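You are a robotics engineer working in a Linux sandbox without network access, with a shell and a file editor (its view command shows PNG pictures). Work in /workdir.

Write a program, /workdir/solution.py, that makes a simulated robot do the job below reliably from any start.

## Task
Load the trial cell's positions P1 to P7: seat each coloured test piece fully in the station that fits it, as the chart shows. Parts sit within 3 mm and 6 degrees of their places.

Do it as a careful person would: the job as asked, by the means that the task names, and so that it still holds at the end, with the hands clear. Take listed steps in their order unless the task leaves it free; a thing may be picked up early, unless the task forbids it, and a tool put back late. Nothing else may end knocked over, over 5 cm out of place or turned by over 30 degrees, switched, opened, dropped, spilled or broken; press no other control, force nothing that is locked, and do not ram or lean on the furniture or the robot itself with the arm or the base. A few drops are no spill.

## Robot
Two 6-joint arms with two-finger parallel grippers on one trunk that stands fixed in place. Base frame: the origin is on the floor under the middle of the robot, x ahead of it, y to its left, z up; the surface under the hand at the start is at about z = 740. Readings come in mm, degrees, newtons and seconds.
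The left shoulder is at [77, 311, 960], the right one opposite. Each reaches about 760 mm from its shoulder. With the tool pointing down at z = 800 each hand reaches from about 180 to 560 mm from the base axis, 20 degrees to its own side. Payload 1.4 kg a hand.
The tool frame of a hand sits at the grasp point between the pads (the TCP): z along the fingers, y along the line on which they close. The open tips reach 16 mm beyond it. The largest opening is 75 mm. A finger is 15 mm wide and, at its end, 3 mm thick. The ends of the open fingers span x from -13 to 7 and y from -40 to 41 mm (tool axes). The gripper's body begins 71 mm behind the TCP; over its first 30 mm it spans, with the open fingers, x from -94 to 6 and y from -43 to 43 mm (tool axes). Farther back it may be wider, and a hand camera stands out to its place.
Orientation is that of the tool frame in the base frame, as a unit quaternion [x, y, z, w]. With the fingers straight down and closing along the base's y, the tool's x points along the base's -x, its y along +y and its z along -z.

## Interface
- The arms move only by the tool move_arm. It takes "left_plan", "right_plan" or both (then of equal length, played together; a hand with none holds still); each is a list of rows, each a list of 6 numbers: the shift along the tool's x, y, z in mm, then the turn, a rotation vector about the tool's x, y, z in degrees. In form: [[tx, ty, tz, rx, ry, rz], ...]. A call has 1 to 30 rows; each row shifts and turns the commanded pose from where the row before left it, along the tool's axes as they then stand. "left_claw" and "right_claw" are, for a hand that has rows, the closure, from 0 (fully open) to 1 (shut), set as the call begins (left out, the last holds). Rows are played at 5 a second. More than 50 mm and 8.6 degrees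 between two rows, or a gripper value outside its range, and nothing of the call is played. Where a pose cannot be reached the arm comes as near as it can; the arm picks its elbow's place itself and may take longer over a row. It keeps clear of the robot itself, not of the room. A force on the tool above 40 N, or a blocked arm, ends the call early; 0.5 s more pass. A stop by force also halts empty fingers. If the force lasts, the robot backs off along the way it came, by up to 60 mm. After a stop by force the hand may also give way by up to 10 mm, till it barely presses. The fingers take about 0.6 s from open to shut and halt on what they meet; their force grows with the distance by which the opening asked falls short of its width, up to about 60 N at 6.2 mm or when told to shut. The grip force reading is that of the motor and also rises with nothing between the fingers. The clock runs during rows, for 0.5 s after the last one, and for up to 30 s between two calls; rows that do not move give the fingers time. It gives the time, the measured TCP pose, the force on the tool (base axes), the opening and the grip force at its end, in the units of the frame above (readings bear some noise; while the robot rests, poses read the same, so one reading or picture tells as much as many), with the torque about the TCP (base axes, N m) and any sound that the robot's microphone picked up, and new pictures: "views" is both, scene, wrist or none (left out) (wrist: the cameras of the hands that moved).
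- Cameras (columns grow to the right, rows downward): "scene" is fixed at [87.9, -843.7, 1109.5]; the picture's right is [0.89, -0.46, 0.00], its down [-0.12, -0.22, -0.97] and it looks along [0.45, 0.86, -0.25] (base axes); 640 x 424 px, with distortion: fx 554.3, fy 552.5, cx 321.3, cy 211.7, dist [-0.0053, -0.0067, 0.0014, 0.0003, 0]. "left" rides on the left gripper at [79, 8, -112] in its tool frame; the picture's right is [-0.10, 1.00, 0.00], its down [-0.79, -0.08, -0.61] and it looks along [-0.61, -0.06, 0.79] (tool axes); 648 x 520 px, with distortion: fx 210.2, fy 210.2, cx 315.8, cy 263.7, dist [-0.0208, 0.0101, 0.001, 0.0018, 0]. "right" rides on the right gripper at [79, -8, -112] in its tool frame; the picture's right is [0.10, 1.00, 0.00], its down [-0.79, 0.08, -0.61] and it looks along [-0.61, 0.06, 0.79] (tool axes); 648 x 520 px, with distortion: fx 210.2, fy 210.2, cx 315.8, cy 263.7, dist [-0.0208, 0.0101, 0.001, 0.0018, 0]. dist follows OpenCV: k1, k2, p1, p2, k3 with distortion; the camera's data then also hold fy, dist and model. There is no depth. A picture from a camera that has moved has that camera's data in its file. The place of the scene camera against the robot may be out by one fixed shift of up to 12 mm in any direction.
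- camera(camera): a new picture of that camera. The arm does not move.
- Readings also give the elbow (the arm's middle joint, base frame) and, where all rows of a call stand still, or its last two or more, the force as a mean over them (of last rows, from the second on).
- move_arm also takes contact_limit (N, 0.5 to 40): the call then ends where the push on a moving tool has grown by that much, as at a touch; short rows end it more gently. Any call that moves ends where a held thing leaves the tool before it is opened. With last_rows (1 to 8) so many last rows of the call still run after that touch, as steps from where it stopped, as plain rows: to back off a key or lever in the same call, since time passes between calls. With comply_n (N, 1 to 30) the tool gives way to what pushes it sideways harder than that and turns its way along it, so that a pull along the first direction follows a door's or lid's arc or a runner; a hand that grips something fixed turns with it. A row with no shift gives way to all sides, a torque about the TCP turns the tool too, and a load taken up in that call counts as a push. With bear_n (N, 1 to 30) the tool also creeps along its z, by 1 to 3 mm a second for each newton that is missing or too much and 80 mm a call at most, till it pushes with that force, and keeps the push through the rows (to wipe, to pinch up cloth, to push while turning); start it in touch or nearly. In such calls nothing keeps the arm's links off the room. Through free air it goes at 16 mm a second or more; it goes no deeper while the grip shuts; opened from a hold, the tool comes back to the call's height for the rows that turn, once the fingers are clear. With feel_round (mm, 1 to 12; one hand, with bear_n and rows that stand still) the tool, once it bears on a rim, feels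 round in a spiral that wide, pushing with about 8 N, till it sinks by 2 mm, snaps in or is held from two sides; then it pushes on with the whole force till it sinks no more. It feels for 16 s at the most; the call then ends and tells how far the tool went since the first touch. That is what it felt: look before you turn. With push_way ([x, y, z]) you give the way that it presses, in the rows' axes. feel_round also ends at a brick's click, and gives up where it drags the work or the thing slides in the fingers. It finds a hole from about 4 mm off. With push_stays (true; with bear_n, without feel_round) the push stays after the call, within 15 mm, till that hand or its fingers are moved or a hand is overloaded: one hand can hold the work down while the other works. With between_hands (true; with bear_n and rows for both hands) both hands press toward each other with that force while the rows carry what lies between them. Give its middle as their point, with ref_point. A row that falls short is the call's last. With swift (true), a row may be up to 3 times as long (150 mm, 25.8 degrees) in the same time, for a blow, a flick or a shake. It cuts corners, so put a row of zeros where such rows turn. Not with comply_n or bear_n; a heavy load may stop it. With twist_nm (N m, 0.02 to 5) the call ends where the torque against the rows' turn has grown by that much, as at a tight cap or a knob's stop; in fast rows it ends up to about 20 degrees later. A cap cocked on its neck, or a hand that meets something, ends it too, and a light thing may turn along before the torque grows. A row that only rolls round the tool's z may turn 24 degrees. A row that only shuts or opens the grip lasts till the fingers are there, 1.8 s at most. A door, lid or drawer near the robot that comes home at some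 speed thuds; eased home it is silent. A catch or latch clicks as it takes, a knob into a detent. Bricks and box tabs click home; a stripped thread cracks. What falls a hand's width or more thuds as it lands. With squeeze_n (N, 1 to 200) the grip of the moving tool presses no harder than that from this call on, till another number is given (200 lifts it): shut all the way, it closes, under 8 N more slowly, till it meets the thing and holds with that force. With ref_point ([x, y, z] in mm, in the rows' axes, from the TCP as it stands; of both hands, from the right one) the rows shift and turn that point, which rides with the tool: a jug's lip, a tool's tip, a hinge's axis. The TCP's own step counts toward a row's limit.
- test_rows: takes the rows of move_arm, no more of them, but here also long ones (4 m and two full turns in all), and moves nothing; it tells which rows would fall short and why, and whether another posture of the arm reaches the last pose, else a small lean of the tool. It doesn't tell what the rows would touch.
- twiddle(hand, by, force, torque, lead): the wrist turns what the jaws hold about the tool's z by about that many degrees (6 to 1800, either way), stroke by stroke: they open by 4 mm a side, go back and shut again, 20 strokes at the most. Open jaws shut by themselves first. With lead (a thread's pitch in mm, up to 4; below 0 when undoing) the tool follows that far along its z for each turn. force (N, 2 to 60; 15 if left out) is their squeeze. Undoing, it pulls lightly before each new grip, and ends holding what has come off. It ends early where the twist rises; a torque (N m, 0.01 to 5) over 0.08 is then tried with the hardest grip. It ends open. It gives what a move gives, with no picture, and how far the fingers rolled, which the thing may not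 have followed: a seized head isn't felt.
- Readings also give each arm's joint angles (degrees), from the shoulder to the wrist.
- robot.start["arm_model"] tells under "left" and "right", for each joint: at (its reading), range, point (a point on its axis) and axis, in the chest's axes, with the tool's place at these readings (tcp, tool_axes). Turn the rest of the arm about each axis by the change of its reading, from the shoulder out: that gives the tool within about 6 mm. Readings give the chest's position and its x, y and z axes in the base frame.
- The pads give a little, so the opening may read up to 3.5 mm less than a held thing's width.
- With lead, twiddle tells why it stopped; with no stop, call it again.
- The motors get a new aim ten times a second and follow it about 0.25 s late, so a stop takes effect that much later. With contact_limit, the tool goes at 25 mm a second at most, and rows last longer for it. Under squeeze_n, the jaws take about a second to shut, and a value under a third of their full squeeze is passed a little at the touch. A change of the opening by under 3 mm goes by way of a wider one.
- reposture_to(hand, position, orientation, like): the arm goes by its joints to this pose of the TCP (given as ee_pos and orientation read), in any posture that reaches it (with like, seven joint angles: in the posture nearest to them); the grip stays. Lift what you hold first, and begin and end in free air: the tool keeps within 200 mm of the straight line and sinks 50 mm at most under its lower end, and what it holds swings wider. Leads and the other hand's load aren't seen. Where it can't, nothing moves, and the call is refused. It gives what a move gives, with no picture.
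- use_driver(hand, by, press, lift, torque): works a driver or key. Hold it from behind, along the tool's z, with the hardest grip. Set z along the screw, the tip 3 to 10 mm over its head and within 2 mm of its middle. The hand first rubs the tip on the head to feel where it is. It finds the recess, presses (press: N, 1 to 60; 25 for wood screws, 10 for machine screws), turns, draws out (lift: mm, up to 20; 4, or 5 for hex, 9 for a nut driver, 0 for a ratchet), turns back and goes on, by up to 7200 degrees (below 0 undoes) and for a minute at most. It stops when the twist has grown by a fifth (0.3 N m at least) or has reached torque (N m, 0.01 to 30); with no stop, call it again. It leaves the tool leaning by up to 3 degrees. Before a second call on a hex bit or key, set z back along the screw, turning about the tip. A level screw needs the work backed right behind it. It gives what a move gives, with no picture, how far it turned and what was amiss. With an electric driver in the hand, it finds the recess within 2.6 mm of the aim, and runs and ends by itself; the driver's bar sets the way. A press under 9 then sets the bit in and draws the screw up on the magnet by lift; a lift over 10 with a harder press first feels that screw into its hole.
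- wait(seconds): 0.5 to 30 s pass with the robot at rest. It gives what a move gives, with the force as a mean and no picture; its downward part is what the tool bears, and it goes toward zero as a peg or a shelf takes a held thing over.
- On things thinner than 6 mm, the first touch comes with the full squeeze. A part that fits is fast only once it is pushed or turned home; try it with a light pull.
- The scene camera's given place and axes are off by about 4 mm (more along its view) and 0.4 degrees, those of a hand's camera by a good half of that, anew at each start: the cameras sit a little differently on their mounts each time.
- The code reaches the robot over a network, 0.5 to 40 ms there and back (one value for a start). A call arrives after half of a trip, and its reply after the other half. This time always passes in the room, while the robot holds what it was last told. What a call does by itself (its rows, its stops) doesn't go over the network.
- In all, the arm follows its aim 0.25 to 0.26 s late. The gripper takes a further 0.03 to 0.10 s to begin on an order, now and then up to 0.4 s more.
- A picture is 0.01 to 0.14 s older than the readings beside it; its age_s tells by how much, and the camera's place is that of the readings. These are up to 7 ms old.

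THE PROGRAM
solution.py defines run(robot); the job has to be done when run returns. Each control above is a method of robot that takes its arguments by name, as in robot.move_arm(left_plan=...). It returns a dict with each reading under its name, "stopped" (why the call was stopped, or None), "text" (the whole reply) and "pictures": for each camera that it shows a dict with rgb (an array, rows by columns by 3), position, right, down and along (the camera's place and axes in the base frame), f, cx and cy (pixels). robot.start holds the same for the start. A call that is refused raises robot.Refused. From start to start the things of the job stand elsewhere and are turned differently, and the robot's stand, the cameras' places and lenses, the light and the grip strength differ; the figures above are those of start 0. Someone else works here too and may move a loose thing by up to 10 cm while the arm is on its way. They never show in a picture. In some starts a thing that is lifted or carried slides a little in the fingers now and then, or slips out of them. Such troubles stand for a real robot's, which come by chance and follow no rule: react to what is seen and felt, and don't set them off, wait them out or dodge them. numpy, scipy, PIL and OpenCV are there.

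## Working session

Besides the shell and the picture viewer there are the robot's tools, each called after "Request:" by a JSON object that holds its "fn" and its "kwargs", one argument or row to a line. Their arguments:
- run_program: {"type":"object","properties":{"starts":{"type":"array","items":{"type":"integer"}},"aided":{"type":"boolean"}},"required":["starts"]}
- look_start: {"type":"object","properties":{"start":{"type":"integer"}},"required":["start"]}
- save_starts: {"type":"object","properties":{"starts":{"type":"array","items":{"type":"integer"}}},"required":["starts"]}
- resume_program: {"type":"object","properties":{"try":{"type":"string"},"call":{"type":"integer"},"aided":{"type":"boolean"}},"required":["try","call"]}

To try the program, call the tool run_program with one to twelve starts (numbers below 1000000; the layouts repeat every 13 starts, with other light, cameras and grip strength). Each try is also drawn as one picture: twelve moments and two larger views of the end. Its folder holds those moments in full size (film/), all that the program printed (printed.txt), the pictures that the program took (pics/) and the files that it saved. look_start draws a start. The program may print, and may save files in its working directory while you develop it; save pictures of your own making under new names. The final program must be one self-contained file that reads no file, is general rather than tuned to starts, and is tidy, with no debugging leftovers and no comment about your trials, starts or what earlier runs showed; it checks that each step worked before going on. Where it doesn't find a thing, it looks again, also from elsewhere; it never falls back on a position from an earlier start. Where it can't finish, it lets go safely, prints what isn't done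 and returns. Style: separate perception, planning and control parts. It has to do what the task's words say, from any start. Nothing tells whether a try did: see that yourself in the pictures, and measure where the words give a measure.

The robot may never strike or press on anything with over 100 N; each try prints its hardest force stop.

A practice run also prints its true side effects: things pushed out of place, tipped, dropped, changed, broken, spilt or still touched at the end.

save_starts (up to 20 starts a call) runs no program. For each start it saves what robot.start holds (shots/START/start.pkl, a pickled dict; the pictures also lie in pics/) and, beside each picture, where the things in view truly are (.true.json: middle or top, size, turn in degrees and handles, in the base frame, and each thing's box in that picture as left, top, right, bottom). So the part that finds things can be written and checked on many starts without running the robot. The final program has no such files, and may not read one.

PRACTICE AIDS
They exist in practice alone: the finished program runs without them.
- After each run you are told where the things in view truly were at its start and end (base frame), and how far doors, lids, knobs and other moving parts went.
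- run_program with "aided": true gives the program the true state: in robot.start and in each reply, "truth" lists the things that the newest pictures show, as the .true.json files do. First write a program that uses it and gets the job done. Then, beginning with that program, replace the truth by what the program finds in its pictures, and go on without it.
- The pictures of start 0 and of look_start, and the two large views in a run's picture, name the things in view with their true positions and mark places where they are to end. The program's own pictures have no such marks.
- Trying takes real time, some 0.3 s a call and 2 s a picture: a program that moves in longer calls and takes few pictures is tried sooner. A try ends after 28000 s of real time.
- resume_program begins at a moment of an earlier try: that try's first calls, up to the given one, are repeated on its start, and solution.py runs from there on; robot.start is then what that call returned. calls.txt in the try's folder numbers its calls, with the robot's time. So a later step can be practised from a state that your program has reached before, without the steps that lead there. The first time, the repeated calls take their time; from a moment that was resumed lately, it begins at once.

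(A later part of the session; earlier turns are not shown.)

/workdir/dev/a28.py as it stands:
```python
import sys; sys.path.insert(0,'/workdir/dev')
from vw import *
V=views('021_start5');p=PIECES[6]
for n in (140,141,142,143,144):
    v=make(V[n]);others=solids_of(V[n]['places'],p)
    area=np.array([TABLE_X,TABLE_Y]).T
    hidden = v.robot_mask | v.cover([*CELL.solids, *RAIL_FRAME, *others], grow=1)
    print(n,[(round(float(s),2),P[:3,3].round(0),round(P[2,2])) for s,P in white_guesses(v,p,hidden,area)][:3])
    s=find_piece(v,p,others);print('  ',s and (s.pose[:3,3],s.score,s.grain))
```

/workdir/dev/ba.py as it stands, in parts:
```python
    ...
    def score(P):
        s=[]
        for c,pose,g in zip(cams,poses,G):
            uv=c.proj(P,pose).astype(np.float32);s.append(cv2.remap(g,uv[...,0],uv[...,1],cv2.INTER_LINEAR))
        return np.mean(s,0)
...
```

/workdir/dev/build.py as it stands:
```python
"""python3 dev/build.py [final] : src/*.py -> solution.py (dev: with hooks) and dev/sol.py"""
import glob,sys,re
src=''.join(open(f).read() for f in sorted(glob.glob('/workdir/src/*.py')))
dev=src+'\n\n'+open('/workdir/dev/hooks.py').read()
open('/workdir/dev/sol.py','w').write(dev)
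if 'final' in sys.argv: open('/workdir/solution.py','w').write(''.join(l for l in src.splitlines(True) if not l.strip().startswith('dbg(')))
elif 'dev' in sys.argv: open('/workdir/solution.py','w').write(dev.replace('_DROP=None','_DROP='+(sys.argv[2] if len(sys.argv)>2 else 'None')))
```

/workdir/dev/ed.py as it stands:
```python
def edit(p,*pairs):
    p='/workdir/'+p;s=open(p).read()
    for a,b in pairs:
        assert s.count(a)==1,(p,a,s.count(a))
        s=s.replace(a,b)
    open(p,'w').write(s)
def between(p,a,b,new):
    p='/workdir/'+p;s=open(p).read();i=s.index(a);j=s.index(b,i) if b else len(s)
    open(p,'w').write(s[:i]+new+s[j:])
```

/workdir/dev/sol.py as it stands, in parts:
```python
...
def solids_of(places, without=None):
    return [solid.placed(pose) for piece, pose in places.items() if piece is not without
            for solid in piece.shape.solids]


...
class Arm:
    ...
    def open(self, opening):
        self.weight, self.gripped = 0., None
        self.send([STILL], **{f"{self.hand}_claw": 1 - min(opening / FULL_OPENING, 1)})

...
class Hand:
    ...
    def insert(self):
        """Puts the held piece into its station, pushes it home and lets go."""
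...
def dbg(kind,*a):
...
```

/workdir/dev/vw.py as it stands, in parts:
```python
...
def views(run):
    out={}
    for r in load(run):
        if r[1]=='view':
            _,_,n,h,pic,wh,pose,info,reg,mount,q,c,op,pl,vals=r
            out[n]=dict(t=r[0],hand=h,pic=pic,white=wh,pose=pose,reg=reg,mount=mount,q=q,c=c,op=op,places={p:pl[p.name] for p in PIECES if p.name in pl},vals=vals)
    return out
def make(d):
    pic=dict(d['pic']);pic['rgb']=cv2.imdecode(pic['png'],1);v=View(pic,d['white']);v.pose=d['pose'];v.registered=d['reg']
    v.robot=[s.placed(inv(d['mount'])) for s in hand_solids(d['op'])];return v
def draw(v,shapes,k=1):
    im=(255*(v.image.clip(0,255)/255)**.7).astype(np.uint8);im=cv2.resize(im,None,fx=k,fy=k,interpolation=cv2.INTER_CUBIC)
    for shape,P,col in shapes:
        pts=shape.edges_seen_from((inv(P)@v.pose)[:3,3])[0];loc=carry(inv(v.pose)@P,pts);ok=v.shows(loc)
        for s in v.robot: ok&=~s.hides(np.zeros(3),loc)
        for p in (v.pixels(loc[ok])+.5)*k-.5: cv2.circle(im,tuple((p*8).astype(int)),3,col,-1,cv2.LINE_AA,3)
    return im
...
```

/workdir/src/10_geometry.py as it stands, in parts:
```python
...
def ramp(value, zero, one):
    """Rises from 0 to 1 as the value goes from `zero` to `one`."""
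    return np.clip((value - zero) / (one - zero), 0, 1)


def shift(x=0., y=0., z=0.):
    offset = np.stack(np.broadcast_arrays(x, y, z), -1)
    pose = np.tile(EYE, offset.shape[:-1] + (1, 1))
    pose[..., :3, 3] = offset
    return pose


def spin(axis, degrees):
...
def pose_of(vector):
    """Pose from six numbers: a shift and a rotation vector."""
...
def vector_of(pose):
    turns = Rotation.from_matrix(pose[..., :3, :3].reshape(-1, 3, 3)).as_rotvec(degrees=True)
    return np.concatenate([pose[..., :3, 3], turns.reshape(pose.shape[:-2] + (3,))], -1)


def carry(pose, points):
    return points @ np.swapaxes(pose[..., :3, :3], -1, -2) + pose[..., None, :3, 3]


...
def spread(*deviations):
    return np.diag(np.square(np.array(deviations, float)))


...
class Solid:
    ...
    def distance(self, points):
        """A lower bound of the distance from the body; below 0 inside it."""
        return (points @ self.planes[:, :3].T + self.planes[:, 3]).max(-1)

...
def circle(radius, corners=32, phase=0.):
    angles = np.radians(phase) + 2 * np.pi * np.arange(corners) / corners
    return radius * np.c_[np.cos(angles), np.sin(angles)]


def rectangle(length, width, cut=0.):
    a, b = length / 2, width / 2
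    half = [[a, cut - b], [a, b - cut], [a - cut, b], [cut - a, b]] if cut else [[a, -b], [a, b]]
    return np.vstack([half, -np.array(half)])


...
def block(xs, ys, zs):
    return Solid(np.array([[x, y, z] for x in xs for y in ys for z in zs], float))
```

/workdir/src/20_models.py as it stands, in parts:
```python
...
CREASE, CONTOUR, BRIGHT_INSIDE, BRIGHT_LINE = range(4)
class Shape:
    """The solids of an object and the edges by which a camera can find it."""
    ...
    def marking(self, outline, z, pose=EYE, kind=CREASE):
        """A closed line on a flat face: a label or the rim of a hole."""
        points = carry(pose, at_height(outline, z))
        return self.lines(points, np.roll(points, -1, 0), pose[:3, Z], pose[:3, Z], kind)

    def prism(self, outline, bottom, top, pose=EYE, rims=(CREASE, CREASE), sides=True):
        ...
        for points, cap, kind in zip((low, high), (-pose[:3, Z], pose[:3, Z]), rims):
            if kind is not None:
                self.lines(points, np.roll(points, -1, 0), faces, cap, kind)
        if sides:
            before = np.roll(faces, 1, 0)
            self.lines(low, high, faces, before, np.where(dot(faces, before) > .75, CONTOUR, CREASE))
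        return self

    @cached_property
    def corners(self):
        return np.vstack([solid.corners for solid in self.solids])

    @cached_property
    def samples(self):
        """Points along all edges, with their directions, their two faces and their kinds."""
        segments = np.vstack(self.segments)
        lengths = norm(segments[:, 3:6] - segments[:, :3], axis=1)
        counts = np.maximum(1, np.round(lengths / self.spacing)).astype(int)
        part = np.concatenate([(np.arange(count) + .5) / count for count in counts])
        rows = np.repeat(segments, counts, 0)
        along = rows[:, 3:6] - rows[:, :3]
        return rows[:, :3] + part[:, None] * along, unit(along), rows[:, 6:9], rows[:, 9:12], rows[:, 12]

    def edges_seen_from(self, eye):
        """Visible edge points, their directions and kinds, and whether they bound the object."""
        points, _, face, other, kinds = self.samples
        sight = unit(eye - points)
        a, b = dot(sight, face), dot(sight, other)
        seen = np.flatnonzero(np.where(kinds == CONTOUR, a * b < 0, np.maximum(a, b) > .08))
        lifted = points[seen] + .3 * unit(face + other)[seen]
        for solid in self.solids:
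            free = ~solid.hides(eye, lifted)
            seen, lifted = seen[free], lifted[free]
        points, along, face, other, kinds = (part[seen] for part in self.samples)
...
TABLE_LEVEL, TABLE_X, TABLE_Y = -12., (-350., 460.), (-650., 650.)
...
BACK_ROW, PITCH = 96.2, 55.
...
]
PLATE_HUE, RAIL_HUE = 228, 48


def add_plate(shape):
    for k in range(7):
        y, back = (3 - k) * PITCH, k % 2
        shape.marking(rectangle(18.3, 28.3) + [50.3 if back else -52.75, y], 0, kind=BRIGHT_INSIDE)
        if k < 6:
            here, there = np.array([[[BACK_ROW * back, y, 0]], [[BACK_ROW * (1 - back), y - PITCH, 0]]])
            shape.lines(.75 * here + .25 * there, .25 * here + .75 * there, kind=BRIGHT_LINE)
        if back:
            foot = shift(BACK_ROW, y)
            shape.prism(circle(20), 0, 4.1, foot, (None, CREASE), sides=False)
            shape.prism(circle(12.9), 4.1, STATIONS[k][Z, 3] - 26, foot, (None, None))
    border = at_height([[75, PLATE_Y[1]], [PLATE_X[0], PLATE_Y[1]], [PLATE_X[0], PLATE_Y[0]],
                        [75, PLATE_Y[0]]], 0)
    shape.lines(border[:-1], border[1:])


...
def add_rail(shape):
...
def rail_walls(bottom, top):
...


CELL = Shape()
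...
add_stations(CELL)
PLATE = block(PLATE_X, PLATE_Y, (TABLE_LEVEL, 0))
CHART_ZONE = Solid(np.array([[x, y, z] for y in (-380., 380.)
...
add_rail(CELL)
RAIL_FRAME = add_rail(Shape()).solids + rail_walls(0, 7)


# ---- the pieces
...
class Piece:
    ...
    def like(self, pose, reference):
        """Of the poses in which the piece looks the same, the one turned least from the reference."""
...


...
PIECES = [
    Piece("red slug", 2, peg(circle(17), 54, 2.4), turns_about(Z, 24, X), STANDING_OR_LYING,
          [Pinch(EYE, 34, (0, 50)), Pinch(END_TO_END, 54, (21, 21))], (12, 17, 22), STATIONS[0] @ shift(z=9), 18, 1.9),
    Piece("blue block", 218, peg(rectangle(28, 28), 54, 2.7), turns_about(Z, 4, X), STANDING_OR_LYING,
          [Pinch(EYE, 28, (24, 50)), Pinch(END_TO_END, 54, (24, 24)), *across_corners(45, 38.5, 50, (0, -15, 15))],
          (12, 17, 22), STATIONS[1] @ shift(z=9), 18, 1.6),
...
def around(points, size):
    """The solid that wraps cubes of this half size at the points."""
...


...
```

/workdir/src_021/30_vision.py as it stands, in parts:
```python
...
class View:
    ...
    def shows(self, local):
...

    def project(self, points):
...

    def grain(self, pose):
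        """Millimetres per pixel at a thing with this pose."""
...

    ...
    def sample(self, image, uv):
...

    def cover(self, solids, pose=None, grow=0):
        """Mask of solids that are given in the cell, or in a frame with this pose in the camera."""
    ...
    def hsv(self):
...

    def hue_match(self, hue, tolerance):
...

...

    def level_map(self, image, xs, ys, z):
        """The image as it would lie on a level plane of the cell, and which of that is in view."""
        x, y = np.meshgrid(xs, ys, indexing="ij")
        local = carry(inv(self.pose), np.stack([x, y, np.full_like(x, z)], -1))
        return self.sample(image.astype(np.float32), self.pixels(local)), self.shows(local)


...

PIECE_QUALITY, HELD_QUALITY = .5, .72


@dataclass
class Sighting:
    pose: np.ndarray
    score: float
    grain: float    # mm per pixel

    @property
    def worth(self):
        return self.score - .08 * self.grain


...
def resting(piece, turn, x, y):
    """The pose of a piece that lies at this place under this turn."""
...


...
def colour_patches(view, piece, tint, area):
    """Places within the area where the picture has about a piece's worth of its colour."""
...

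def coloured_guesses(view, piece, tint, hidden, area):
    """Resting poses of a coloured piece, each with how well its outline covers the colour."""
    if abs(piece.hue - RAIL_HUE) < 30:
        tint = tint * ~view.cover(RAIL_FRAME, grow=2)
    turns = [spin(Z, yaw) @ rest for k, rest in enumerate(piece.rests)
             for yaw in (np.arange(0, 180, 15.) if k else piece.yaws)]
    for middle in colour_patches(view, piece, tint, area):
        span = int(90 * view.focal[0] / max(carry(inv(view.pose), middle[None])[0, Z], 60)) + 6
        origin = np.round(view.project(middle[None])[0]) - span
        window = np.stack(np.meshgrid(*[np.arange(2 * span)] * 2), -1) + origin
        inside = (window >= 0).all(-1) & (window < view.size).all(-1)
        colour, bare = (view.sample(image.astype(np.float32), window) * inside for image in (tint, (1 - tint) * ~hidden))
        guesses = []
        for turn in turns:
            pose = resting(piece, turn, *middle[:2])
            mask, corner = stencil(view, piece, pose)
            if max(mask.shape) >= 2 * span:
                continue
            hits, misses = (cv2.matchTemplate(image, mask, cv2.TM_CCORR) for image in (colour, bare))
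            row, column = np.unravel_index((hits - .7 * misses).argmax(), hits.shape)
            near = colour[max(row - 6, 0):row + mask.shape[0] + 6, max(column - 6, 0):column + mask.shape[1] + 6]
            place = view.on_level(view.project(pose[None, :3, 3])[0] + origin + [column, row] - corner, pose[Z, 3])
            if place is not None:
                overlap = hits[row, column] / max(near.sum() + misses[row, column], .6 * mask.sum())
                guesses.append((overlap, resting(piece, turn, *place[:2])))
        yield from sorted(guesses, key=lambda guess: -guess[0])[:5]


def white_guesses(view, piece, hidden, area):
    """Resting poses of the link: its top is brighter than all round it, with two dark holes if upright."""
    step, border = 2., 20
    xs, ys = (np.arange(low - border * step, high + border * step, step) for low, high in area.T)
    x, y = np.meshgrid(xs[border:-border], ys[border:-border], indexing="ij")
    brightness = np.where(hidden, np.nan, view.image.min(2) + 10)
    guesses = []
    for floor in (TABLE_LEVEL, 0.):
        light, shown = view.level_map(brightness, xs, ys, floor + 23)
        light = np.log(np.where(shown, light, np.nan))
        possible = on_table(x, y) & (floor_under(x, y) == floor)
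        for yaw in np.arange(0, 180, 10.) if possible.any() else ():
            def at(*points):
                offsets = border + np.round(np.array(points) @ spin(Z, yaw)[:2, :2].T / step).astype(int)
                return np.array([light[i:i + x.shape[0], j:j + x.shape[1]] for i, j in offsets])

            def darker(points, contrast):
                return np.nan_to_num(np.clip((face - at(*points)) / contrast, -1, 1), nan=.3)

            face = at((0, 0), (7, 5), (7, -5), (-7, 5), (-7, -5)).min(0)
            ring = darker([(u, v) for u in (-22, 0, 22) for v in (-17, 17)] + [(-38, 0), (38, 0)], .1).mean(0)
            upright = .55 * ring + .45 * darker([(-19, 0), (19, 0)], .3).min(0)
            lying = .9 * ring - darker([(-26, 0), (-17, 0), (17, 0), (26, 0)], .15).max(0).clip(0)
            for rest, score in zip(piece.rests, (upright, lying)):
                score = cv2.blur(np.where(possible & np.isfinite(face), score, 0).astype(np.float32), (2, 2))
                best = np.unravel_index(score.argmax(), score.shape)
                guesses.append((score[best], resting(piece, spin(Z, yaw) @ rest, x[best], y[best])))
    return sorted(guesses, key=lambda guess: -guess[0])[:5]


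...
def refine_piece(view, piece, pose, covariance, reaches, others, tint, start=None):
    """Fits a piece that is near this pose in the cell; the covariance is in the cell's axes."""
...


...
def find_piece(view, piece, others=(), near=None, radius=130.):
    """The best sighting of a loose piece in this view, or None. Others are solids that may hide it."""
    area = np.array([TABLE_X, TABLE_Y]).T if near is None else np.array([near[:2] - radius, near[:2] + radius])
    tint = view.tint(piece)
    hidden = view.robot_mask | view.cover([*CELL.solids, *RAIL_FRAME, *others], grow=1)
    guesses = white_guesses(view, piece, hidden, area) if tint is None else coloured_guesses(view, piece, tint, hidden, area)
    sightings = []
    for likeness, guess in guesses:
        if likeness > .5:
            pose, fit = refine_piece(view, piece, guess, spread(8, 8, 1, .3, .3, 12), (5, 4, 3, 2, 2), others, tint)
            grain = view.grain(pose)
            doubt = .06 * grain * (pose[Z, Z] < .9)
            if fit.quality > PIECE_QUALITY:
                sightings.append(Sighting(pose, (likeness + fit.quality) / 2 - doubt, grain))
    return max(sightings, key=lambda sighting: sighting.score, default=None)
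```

View /workdir/v/g.png

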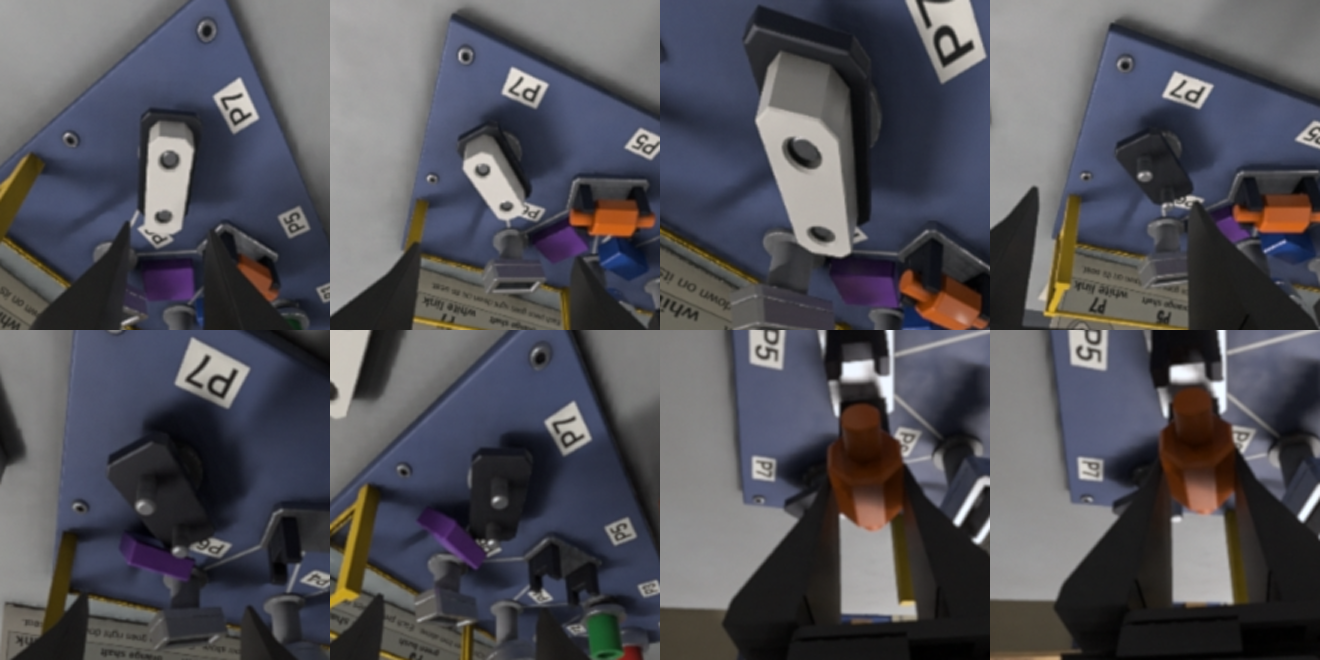

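```bash
cd /workdir; export OPENBLAS_NUM_THREADS=1; python3 - <<'E'
import sys; sys.path.insert(0,'dev')
from ed import *
p='src/20_models.py'
edit(p,('''PLATE_HUE, RAIL_HUE = 228, 48
''','''LABELS = [rectangle(18.3, 28.3) + [50.3 if k % 2 else -52.75, (3 - k) * PITCH] for k in range(7)]
PLATE_HUE, RAIL_HUE = 228, 48
'''),
('''    for k in range(7):
        y, back = (3 - k) * PITCH, k % 2
        shape.marking(rectangle(18.3, 28.3) + [50.3 if back else -52.75, y], 0, kind=BRIGHT_INSIDE)
''','''    for k, label in enumerate(LABELS):
        y, back = (3 - k) * PITCH, k % 2
        shape.marking(label, 0, kind=BRIGHT_INSIDE)
'''),
('''RAIL_FRAME = add_rail(Shape()).solids + rail_walls(0, 7)
''','''RAIL_FRAME = add_rail(Shape()).solids + rail_walls(0, 7)
LABEL_CARDS = [Shape().prism(label, 0, .2).solids[0] for label in LABELS]
'''))
p='src/30_vision.py'
edit(p,('''    def level_map(self''','''    def marks_of(self, piece):
        """How surely each pixel shows the piece, and how surely it does not."""
        tint = self.tint(piece)
        if tint is not None:
            return tint * ~self.cover(RAIL_FRAME if abs(piece.hue - RAIL_HUE) < 30 else [], grow=2), 1 - tint
        coloured, light = ramp(self.hsv[..., 1], .18, .3), self.hsv[..., 2]
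        plain = (coloured == 0) & ~self.robot_mask
        table = np.median(light[plain & self.cover([TABLE])] if (plain & self.cover([TABLE])).any() else light)
        glints = [solid for solid in CELL.solids if solid.middle[Y] > PITCH - 3 * PITCH]
        return ramp(light / table, 1.1, 1.25) * plain * ~self.cover([*LABEL_CARDS, *glints], grow=2), coloured

    def level_map(self'''),
('''    brightness = np.where(hidden, np.nan, view.image.min(2) + 10)''','''    brightness = np.where(hidden | view.cover(LABEL_CARDS, grow=1), np.nan, view.image.min(2) + 10)'''),
('''def coloured_guesses(view, piece, tint, hidden, area):
    """Resting poses of a coloured piece, each with how well its outline covers the colour."""
    if abs(piece.hue - RAIL_HUE) < 30:
        tint = tint * ~view.cover(RAIL_FRAME, grow=2)
''','''def coloured_guesses(view, piece, hidden, area):
    """Resting poses of a coloured piece, each with how well its outline covers the colour."""
    tint = view.marks_of(piece)[0]
'''),
('''    guesses = white_guesses(view, piece, hidden, area) if tint is None else coloured_guesses(view, piece, tint, hidden, area)
    sightings = []
    for likeness, guess in guesses:''','''    sightings = []
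    for likeness, guess in (white_guesses if tint is None else coloured_guesses)(view, piece, hidden, area):'''),
('''np.array([TABLE_X, TABLE_Y]).T if near''','''WHOLE_TABLE if near'''),
('''PIECE_QUALITY, HELD_QUALITY = .5, .72
''','''PIECE_QUALITY, HELD_QUALITY = .5, .72
WHOLE_TABLE = np.array([TABLE_X, TABLE_Y]).T
'''),
('''    grain: float    # mm per pixel
''','''    grain: float        # mm per pixel
    flat: bool = True   # whether the piece was taken to rest on a level floor
'''),
)
edit('src/20_models.py',('PLATE = block(','TABLE = block(TABLE_X, TABLE_Y, (TABLE_LEVEL - 1, TABLE_LEVEL))\nPLATE = block('))
open(p,'a').write('''

# ---- finding a piece that may lean on something, from several views

class Silhouette:
    """What one view shows of a piece round a point: how far its colour reaches, and where it is not."""

    DIRECTIONS = circle(1, 16)

    def __init__(self, view, piece, middle, others):
        self.view, self.piece, self.grain = view, piece, view.grain(shift(*middle))
        sure, bare = view.marks_of(piece)
        eye, solids = view.pose[:3, 3], [*CELL.solids, *others]
        in_front = [solid for solid in solids if solid.distance(eye) < norm(middle - eye)]
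        self.bare = (bare * ~(view.robot_mask | view.cover(in_front, grow=1))).astype(np.float32)
        patches = cv2.connectedComponents(cv2.morphologyEx((sure > .5).astype(np.uint8), cv2.MORPH_OPEN, np.ones((3, 3))))[1]
        near = np.setdiff1d(patches[view.cover([around([middle], 18)])], 0)
        pixels = np.argwhere(np.isin(patches, near))[:, ::-1]
        self.reach = (pixels @ self.DIRECTIONS.T).max(0) if len(pixels) else None

    def misfit(self, poses):
        """By about how many millimetres the piece at these poses differs from what is seen."""
        shape = self.piece.shape
        inner = self.view.project(carry(poses, .85 * shape.samples[0][::4]))
        spill = self.view.sample(self.bare, inner.reshape(-1, *inner.shape[-2:])).mean(-1).reshape(poses.shape[:-2])
        if self.reach is None:
            return 12 * spill
        beyond = ((self.view.project(carry(poses, shape.corners)) @ self.DIRECTIONS.T).max(-2) - self.reach) * self.grain
        return 12 * spill + np.minimum(np.maximum(-beyond, .15 * beyond), 15).mean(-1)


def meeting_point(views, piece, place):
    """The point near a place on which the views agree that it has the piece's colour."""
    across = np.arange(-90, 91, 6.)
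    points = np.stack(np.meshgrid(place[X] + across, place[Y] + across, np.arange(-4, 110, 6.)), -1).reshape(len(across), -1, 3)
    evidence = -.002 * points[..., Z]
    for view in views:
        size = int(24 / view.grain(shift(*place))) + 1
        local = carry(inv(view.pose), points)
        evidence += np.sqrt(view.sample(cv2.blur(view.marks_of(piece)[0], (size, size)), view.pixels(local)).clip(0)) * view.shows(local)
    return points.reshape(-1, 3)[evidence.argmax()]


def tumbled_guesses(piece, middle, misfit):
    """Distinct poses of any turn near a point that have a low misfit, the best first."""
    random = np.random.default_rng(0)
    turns = Rotation.random(3000, random).as_rotvec(degrees=True)
    poses = pose_of(np.c_[middle + random.normal(0, 5, turns.shape), turns])
    poses = poses[np.argsort(misfit(poses))[:60]]
    for size in np.geomspace(6, .6, 16):
        changes = random.normal(0, size, (20, 1, 6)) * [1, 1, 1, 3, 3, 3] * np.sign(np.arange(20))[:, None, None]
        trials = poses @ pose_of(changes)
        poses = trials[misfit(trials).argmin(0), np.arange(len(poses))]
    guesses = []
    for pose in poses[np.argsort(misfit(poses))]:
        if all(norm(vector_of(inv(guess) @ piece.like(pose, guess)) / [1, 1, 1, 3, 3, 3]) > 5 for guess in guesses):
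            guesses.append(pose)
    return guesses


def refine_jointly(views, piece, pose, others):
    """Fits a piece to the edges in several views at once; its pose and the quality of the fit."""
    tints = [view.tint(piece) for view in views]
    for size, reach in ((3, 6), (2, 4), (1, 3), (.3, 2)):
        freedom = spread(*size * np.array([1, 1, 1, 3, 3, 3]))
        fits = [refine_piece(view, piece, pose, freedom, (reach, reach), others, tint)[1] for view, tint in zip(views, tints)]
        pull = sum((fit.information + inv(freedom)) @ vector_of(fit.change) for fit in fits)
        middle = shift(*pose[:3, 3])
        pose = middle @ pose_of(np.linalg.solve(sum(fit.information for fit in fits) + inv(freedom), pull)) @ inv(middle) @ pose
    return pose, sum(fit.quality * fit.count for fit in fits) / (sum(fit.count for fit in fits) + 20)


def locate_piece(views, piece, place, others):
    """A sighting of a piece that lies near a place in any way at all, or None."""
    middle = meeting_point(views, piece, place)
    silhouettes = [Silhouette(view, piece, middle, others) for view in views]
    if sum(silhouette.reach is not None for silhouette in silhouettes) < 2:
        return None

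    def misfit(poses):
        return np.mean([silhouette.misfit(poses) for silhouette in silhouettes], 0)

    sightings = []
    for guess in tumbled_guesses(piece, middle, misfit)[:30 if piece.hue is None else 8]:
        pose, quality = refine_jointly(views, piece, guess, others)
        sightings.append(Sighting(pose, quality - .08 * misfit(pose[None])[0], views[0].grain(pose), flat=False))
    dbg("located", views, piece, sightings)
    return max(sightings, key=lambda sighting: sighting.score)
''')
E
python3 dev/build.py
cat > dev/a32.py <<'E'
"""locate on recorded views: run piece x y views.."""
import sys,time; sys.path.insert(0,'/workdir/dev')
from vw import *
from truth import true_cell,start_of,entry
np.set_printoptions(precision=1,suppress=True,linewidth=200)
def crop(v,p,P):
    im=draw(v,[(p.shape,P,(0,255,0) if p.hue!=135 else (255,0,0))],3);uv=(v.project(P[None,:3,3])[0]*3).astype(int)
    return cv2.getRectSubPix(im,(220,220),tuple(map(float,uv)))
def test(run,k,place,ns,V={}):
    if run not in V: V[run]=views(run)
    D=[V[run][n] for n in ns];vs=[make(d) for d in D];p=PIECES[k];t=time.time();got=[]
    sol.dbg=lambda kind,*a: got.extend(a[2]) if kind=='located' else None
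    s=locate_piece(vs,p,np.array([*place,0.]),solids_of(D[-1]['places'],p))
    print(run,p.name,ns,s and (s.pose[:3,3],s.pose[2,:3],round(s.score,2)),[round(float(x.score),2) for x in got],f'{time.time()-t:.0f}s',flush=True)
    P=s.pose if s else shift(*place,10)
    return np.hstack([crop(v,p,P) for v in vs]+[np.zeros((220,220,3),np.uint8)]*(3-len(vs)))
if __name__=='__main__':
    ims=[test(*a) for a in eval(sys.argv[1])]
    if len(ims)%2: ims.append(ims[0]*0)
    cv2.imwrite('/workdir/v/g.png',np.vstack([np.hstack(ims[i:i+2]) for i in range(0,len(ims),2)])[...,::-1])
E
python3 dev/a32.py "[('021_start6',5,(40,-140),(110,111,112)),('021_start5',5,(60,-80),(141,142,143)),('021_start5',3,(40,0),(141,142,143)),('021_start10',6,(10,-150),(107,109,110)),('021_start10',5,(60,-50),(107,109,110)),('021_start10',1,(60,0),(108,109,110)),('021_start5',6,(20,-340),(140,142)),('021_start10',4,(0,-50),(108,109,110))]"
```

```text
021_start6 purple key (110, 111, 112) (array([  51.1, -154.4,   20.6]), array([-0. ,  0.7, -0.7]), np.float64(0.59)) [0.59, 0.43, 0.45, 0.33, 0.31, 0.17] 1s
021_start5 purple key (141, 142, 143) (array([ 59.7, -89.3,  21.4]), array([ 1.,  0., -0.]), np.float64(0.61)) [0.61, 0.46, 0.45, -0.26, -0.2, -0.3, -0.21, -0.28] 2s
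021_start5 yellow plug (141, 142, 143) (array([47.2, 18.4, 13.1]), array([-0.9,  0.5, -0. ]), np.float64(0.75)) [0.47, 0.73, 0.75, 0.73, 0.74, 0.74, 0.69, 0.67] 2s
021_start10 white link (107, 109, 110) (array([  -0.1, -165.2,   39.2]), array([-0.,  0., -1.]), np.float64(0.8)) [0.8, 0.39, 0.35, 0.44, 0.8, 0.8, 0.43, 0.43, 0.33, 0.8, 0.42, 0.8, 0.8, 0.34, 0.34, 0.33, 0.8, 0.28, 0.07, 0.29, 0.29, 0.22, 0.31] 3s
021_start10 purple key (107, 109, 110) (array([ 70.5, -61.7,   7.2]), array([ 0.,  1., -0.]), np.float64(0.69)) [0.53, 0.38, 0.55, 0.42, 0.69, 0.45, 0.55, 0.66] 1s
021_start10 blue block (108, 109, 110) (array([61.6, 14.5, 13.1]), array([1., 0., 0.]), np.float64(0.39)) [-0.05, 0.01, 0.01, -0.02, 0.04, 0.02, 0.39, 0.02] 2s
021_start5 white link (140, 142) (array([  19.7, -350.2,   -0.4]), array([-0., -1.,  0.]), np.float64(0.19)) [-0.42, -0.28, -0.25, -0.23, -0.28, -0.34, -0.26, -0.29, -0.29, -0.34, -0.12, -0.33, -0.3, -0.33, -0.3, -0.31, -0.33, -0.34, -0.12, -0.35, -0.12, -0.12, -0.26, -0.11, 0.19, -0.24, -0.24, -0.12, -0.1, -0.36] 2s
021_start10 orange shaft (108, 109, 110) (array([ -0.3, -54.9,  34.6]), array([0., 0., 1.]), np.float64(0.75)) [0.75, 0.75] 2s
```

View /workdir/v/g.png

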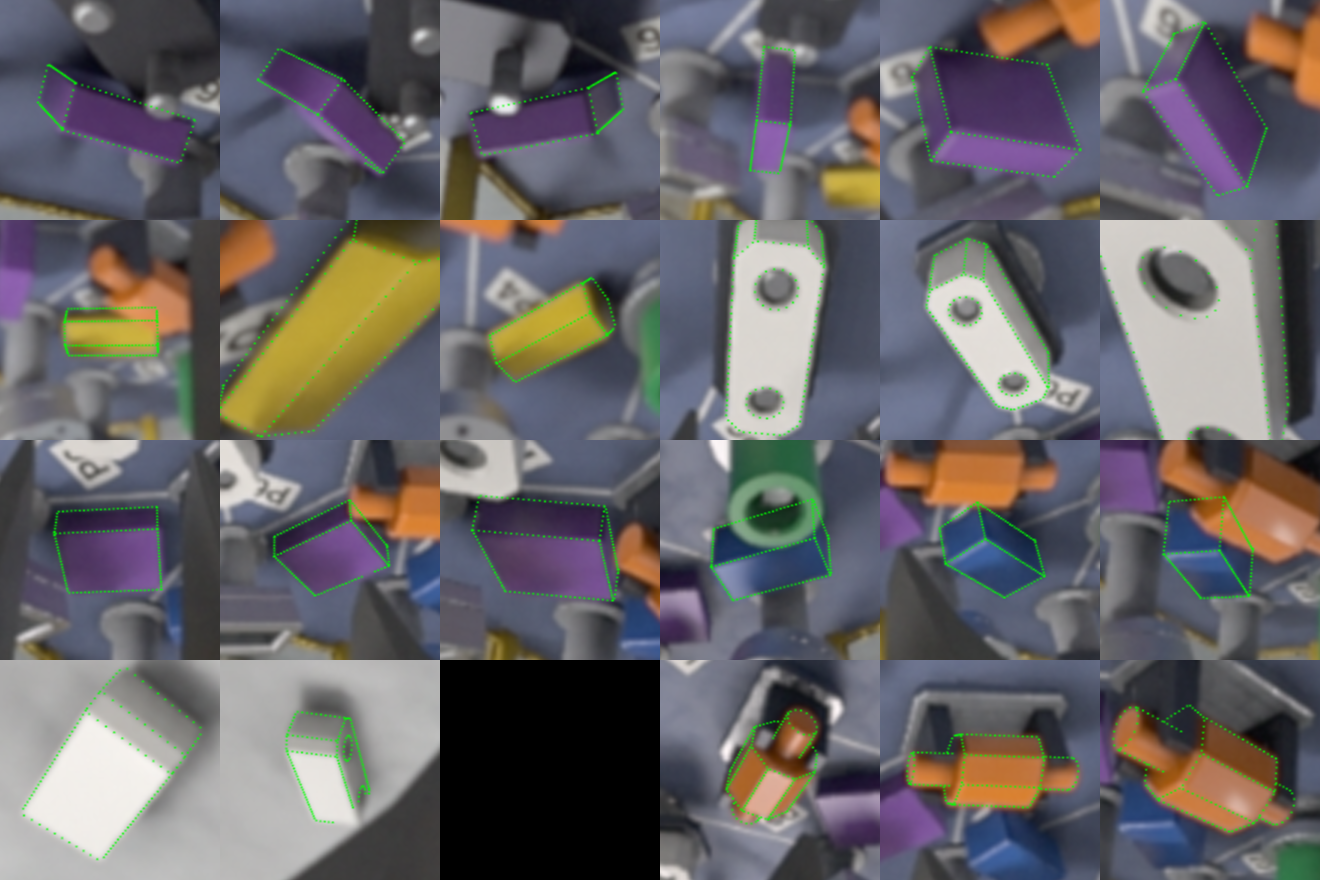

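```bash
cd /workdir; export OPENBLAS_NUM_THREADS=1; python3 - <<'E'
import sys; sys.path.insert(0,'dev')
from ed import *
p='src/30_vision.py'
between(p,'    def marks_of(self, piece):','    def level_map(self','''    @cached_property
    def whiteness(self):
        """How much each pixel outshines the table, leaving out the labels and the metal that may glint."""
        light, plain = self.hsv[..., 2], (self.hsv[..., 1] < .18) & ~self.robot_mask
        on_table = plain & self.cover([TABLE])
        round_about = cv2.medianBlur((255 * light.clip(0, 1)).astype(np.uint8), 121) / 255
        table = np.maximum(round_about, np.median(light[on_table]) if on_table.any() else 1)
        return (ramp(light / table, 1.1, 1.25) * plain * ~self.cover(BRIGHT_PARTS, grow=2)).astype(np.float32)

    def marks_of(self, piece):
        """How surely each pixel shows the piece, and how surely it does not."""
        tint = self.tint(piece)
        if tint is None:
            return self.whiteness, ramp(self.hsv[..., 1], .18, .3)
        rail = self.cover(RAIL_FRAME if abs(piece.hue - RAIL_HUE) < 30 else [], grow=2)
        return tint * ~rail, 1 - self.hue_match(piece.hue, 30) * ramp(self.hsv[..., 1], .15, .3)

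''')
edit(p,('''    sightings = []
    for guess in tumbled_guesses(piece, middle, misfit)[:30 if piece.hue is None else 8]:
        pose, quality = refine_jointly(views, piece, guess, others)
        sightings.append(Sighting(pose, quality - .08 * misfit(pose[None])[0], views[0].grain(pose), flat=False))
    dbg("located", views, piece, sightings)
    return max(sightings, key=lambda sighting: sighting.score)
''','''    flat = [sighting.pose for sighting in filter(None, (find_piece(view, piece, others, middle, 50.) for view in views))]
    fits = [refine_jointly(views, piece, guess, others) for guess in flat + tumbled_guesses(piece, middle, misfit)[:25]]
    pose, quality = max(fits, key=lambda fit: fit[1] - .05 * misfit(fit[0][None])[0])
    dbg("located", views, piece, pose, quality, [(q, misfit(p[None])[0]) for p, q in fits])
    return Sighting(pose, quality, views[0].grain(pose), flat=False) if quality > PIECE_QUALITY else None
'''))
edit('src/20_models.py',('''LABEL_CARDS = [Shape().prism(label, 0, .2).solids[0] for label in LABELS]
''','''LABEL_CARDS = [Shape().prism(label, 0, .2).solids[0] for label in LABELS]
BRIGHT_PARTS = LABEL_CARDS + [solid for solid in CELL.solids if solid.middle[Y] > -2.3 * PITCH]
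'''))
E
python3 dev/build.py
sed -i "s/got.extend(a\[2\])/got.extend(a[4])/; s/\[round(float(x.score),2) for x in got\]/' '.join('%.2f\/%.1f'%x for x in sorted(got,key=lambda x:.05*x[1]-x[0])[:9])/" dev/a32.py
python3 dev/a32.py "[('021_start6',5,(40,-140),(110,111,112)),('021_start5',5,(60,-80),(141,142,143)),('021_start5',3,(40,0),(141,142,143)),('021_start10',6,(10,-150),(107,109,110)),('021_start10',5,(60,-50),(107,109,110)),('021_start10',1,(60,0),(108,109,110)),('021_start5',6,(20,-340),(140,142)),('021_start10',4,(0,-50),(108,109,110)),('021_start10',0,(0,100),(107,109,110)),('021_start10',6,(0,-50),(89,90,91)),('021_start10',3,(30,-80),(108,109,110))]"; python3 dev/a28.py
```

```text
021_start6 purple key (110, 111, 112) (array([  51. , -154.4,   20.8]), array([-0. ,  0.7, -0.7]), np.float64(0.7)) 0.70/1.0 0.67/1.2 0.58/1.2 0.59/1.3 0.52/2.2 0.23/11.1 2s
021_start5 purple key (141, 142, 143) (array([ 59.7, -89.3,  21.4]), array([ 1.,  0., -0.]), np.float64(0.67)) 0.67/0.5 0.67/0.7 0.59/1.4 0.59/1.4 0.59/1.5 0.59/1.5 0.25/3.6 0.24/3.4 0.26/4.6 3s
021_start5 yellow plug (141, 142, 143) (array([47.2, 18.4, 13. ]), array([-0.,  1., -0.]), np.float64(0.83)) 0.83/0.8 0.82/0.8 0.82/0.8 0.82/0.8 0.80/0.7 0.80/0.7 0.76/0.7 0.75/0.7 0.75/0.8 2s
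021_start10 white link (107, 109, 110) (array([  -0.1, -165.2,   39.2]), array([ 0., -0., -1.]), np.float64(0.87)) 0.87/0.8 0.87/0.8 0.86/0.8 0.86/0.8 0.86/0.8 0.86/0.8 0.57/0.8 0.50/0.8 0.49/0.8 3s
021_start10 purple key (107, 109, 110) (array([ 68.9, -62.8,   9. ]), array([-0. ,  1. ,  0.1]), np.float64(0.72)) 0.72/0.7 0.71/0.7 0.61/0.9 0.61/0.9 0.60/0.9 0.58/0.9 0.58/1.5 0.58/1.6 0.55/1.2 4s
021_start10 blue block (108, 109, 110) (array([61.6, 14.5, 13.1]), array([ 0.,  1., -0.]), np.float64(0.71)) 0.71/1.8 0.71/1.8 0.71/1.9 0.70/1.8 0.71/1.9 0.71/1.9 0.48/2.4 0.40/2.6 0.38/2.4 2s
021_start5 white link (140, 142) None 0.44/0.7 0.44/0.7 0.43/0.7 0.43/0.7 0.42/0.7 0.39/0.7 0.33/0.9 0.32/0.8 0.34/1.6 1s
021_start10 orange shaft (108, 109, 110) (array([ -0.3, -54.9,  34.6]), array([ 0. , -0.7,  0.7]), np.float64(0.79)) 0.79/0.4 0.78/0.4 0.78/0.4 0.39/4.6 0.45/6.8 0.30/9.3 3s
021_start10 red slug (107, 109, 110) (array([  2.1, 169.8,  32.8]), array([ 0.1,  0. , -1. ]), np.float64(0.79)) 0.79/0.8 0.79/1.0 0.77/0.8 0.77/0.9 0.76/0.8 0.76/1.0 0.69/1.1 0.64/1.2 0.59/1.0 3s
021_start10 white link (89, 90, 91) None 0.23/5.9 0.23/6.2 0.22/6.4 0.21/6.2 0.18/6.0 0.18/6.1 0.18/6.2 0.19/6.4 0.16/5.8 2s
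021_start10 yellow plug (108, 109, 110) (array([82.8,  0.3, 99.1]), array([-0.4,  0.1,  0.9]), np.float64(0.63)) 0.63/0.6 0.63/0.6 0.62/0.6 0.61/0.6 0.61/0.6 0.61/0.6 0.61/0.6 0.61/0.6 0.61/0.6 1s
140 [(0.93, array([   6., -340.,   -1.]), 1), (0.93, array([   8., -340.,   -1.]), 1), (0.93, array([   8., -340.,   -1.]), 1)]
   None
141 [(0.64, array([216.,  16.,   0.]), 0), (0.59, array([218.,  14.,   0.]), 0), (0.53, array([  70., -196.,   11.]), 1)]
   None
142 [(0.83, array([  12., -344.,   -1.]), 1), (0.81, array([  10., -342.,   -1.]), 1), (0.8, array([  88., -624.,   -1.]), 1)]
   None
143 [(0.67, array([228., 118.,  -1.]), 1), (0.65, array([  66., -166.,   11.]), 1), (0.64, array([228., 118.,  -1.]), 1)]
   None
144 [(0.61, array([  -2., -112.,   11.]), 1), (0.58, array([  68., -176.,   12.]), 0), (0.58, array([  -4., -110.,   11.]), 1)]
   None
```

```bash
cd /workdir; export OPENBLAS_NUM_THREADS=1; python3 - <<'E'
import sys; sys.path.insert(0,'dev')
from ed import *
p='src/30_vision.py'
edit(p,('''    guesses = []
    for floor in (TABLE_LEVEL, 0.):''','''    guesses = [], []
    for floor in (TABLE_LEVEL, 0.):'''),
('''            for rest, score in zip(piece.rests, (upright, lying)):''','''            for rest, score, found in zip(piece.rests, (upright, lying), guesses):'''),
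('''                guesses.append((score[best], resting(piece, spin(Z, yaw) @ rest, x[best], y[best])))
    return sorted(guesses, key=lambda guess: -guess[0])[:5]''','''                found.append((score[best], resting(piece, spin(Z, yaw) @ rest, x[best], y[best])))
    return [guess for found in guesses for guess in sorted(found, key=lambda guess: -guess[0])[:5]]'''),
('''    pose, quality = max(fits, key=lambda fit: fit[1] - .05 * misfit(fit[0][None])[0])
''','''    score, pose = max(((quality - .05 * misfit(pose[None])[0], pose) for pose, quality in fits), key=lambda fit: fit[0])
'''),
('''    dbg("located", views, piece, pose, quality, [''','''    dbg("located", views, piece, pose, score, ['''),
('''Sighting(pose, quality, views[0].grain(pose), flat=False) if quality > PIECE_QUALITY else None''','''Sighting(pose, score, views[0].grain(pose), flat=False) if score > .36 else None'''))
E
python3 dev/build.py
cat > dev/a28.py <<'E'
import sys; sys.path.insert(0,'/workdir/dev')
from vw import *
V=views('021_start5');p=PIECES[6]
for n in (140,142):
    v=make(V[n]);others=solids_of(V[n]['places'],p)
    hidden = v.robot_mask | v.cover([*CELL.solids, *RAIL_FRAME, *others], grow=1)
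    for s,P in white_guesses(v,p,hidden,WHOLE_TABLE):
        Q,fit=refine_piece(v,p,P,spread(8,8,1,.3,.3,12),(5,4,3,2,2),others,None);print(n,round(float(s),2),P[:3,3].round(),round(P[2,2]),'->',Q[:3,3],round(fit.quality,2),fit.count)
    print(colour_patches(v,p,v.whiteness,WHOLE_TABLE))
ims=[]
for n in (140,142,143,145):
    v=make(V[n]);im=v.image.clip(0,255).astype(np.uint8).copy();im[v.whiteness>.5]=(255,0,0);ims.append(im)
cv2.imwrite('/workdir/v/g.png',np.vstack([np.hstack(ims[:2]),np.hstack(ims[2:])])[...,::-1])
E
python3 dev/a28.py
```

```text
140 0.93 [   6. -340.   -1.] 1 -> [  10.2 -340.3   -1. ] 0.09 195
140 0.93 [   8. -340.   -1.] 1 -> [  10.2 -340.3   -1. ] 0.08 195
140 0.93 [   8. -340.   -1.] 1 -> [  10.2 -340.3   -1. ] 0.09 195
140 0.93 [   8. -340.   -1.] 1 -> [  10.2 -340.3   -1. ] 0.09 195
140 0.92 [   8. -340.   -1.] 1 -> [   9.2 -343.8   -1. ] 0.08 213
140 0.89 [ 456. -632.    0.] 0 -> [ 453.9 -633.8   -0.1] 0.31 213
140 0.84 [ 438. -628.    0.] 0 -> [ 447.3 -631.7    0.6] 0.41 213
140 0.73 [ 440. -626.    0.] 0 -> [ 429.7 -624.    -0.5] 0.35 139
140 0.69 [ 450. -630.    0.] 0 -> [ 467.5 -631.2    1. ] 0.36 213
140 0.61 [  20. -350.    0.] 0 -> [  20.7 -350.9   -1.5] 0.98 120
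[array([ 354.1, -399.1,   10. ]), array([  19.5, -349.6,   10. ]), array([ 372.8, -582.1,   10. ])]
142 0.83 [  12. -344.   -1.] 1 -> [  10.  -341.2   -1. ] 0.18 185
142 0.81 [  10. -342.   -1.] 1 -> [   9.9 -341.3   -1. ] 0.19 176
142 0.8 [  88. -624.   -1.] 1 -> [  91.1 -628.3   -0.9] 0.41 198
142 0.8 [   8. -340.   -1.] 1 -> [   9.7 -340.9   -0.9] 0.2 189
142 0.79 [  10. -342.   -1.] 1 -> [  13.3 -342.8   -1. ] 0.2 161
142 0.54 [ -52. -124.   12.] 0 -> [ -50.2 -125.8   12. ] 0.15 213
142 0.52 [ -50. -120.   12.] 0 -> [ -49.9 -123.    12. ] 0.09 213
142 0.52 [  18. -354.    0.] 0 -> [  18.9 -349.4    0.3] 0.7 166
142 0.52 [  18. -354.    0.] 0 -> [  18.9 -349.4    0.2] 0.7 166
142 0.47 [  92. -640.    0.] 0 -> [  95.2 -644.8   -0.5] 0.55 139
[array([ 314.5, -426.8,   10. ]), array([  18.8, -351. ,   10. ])]
```

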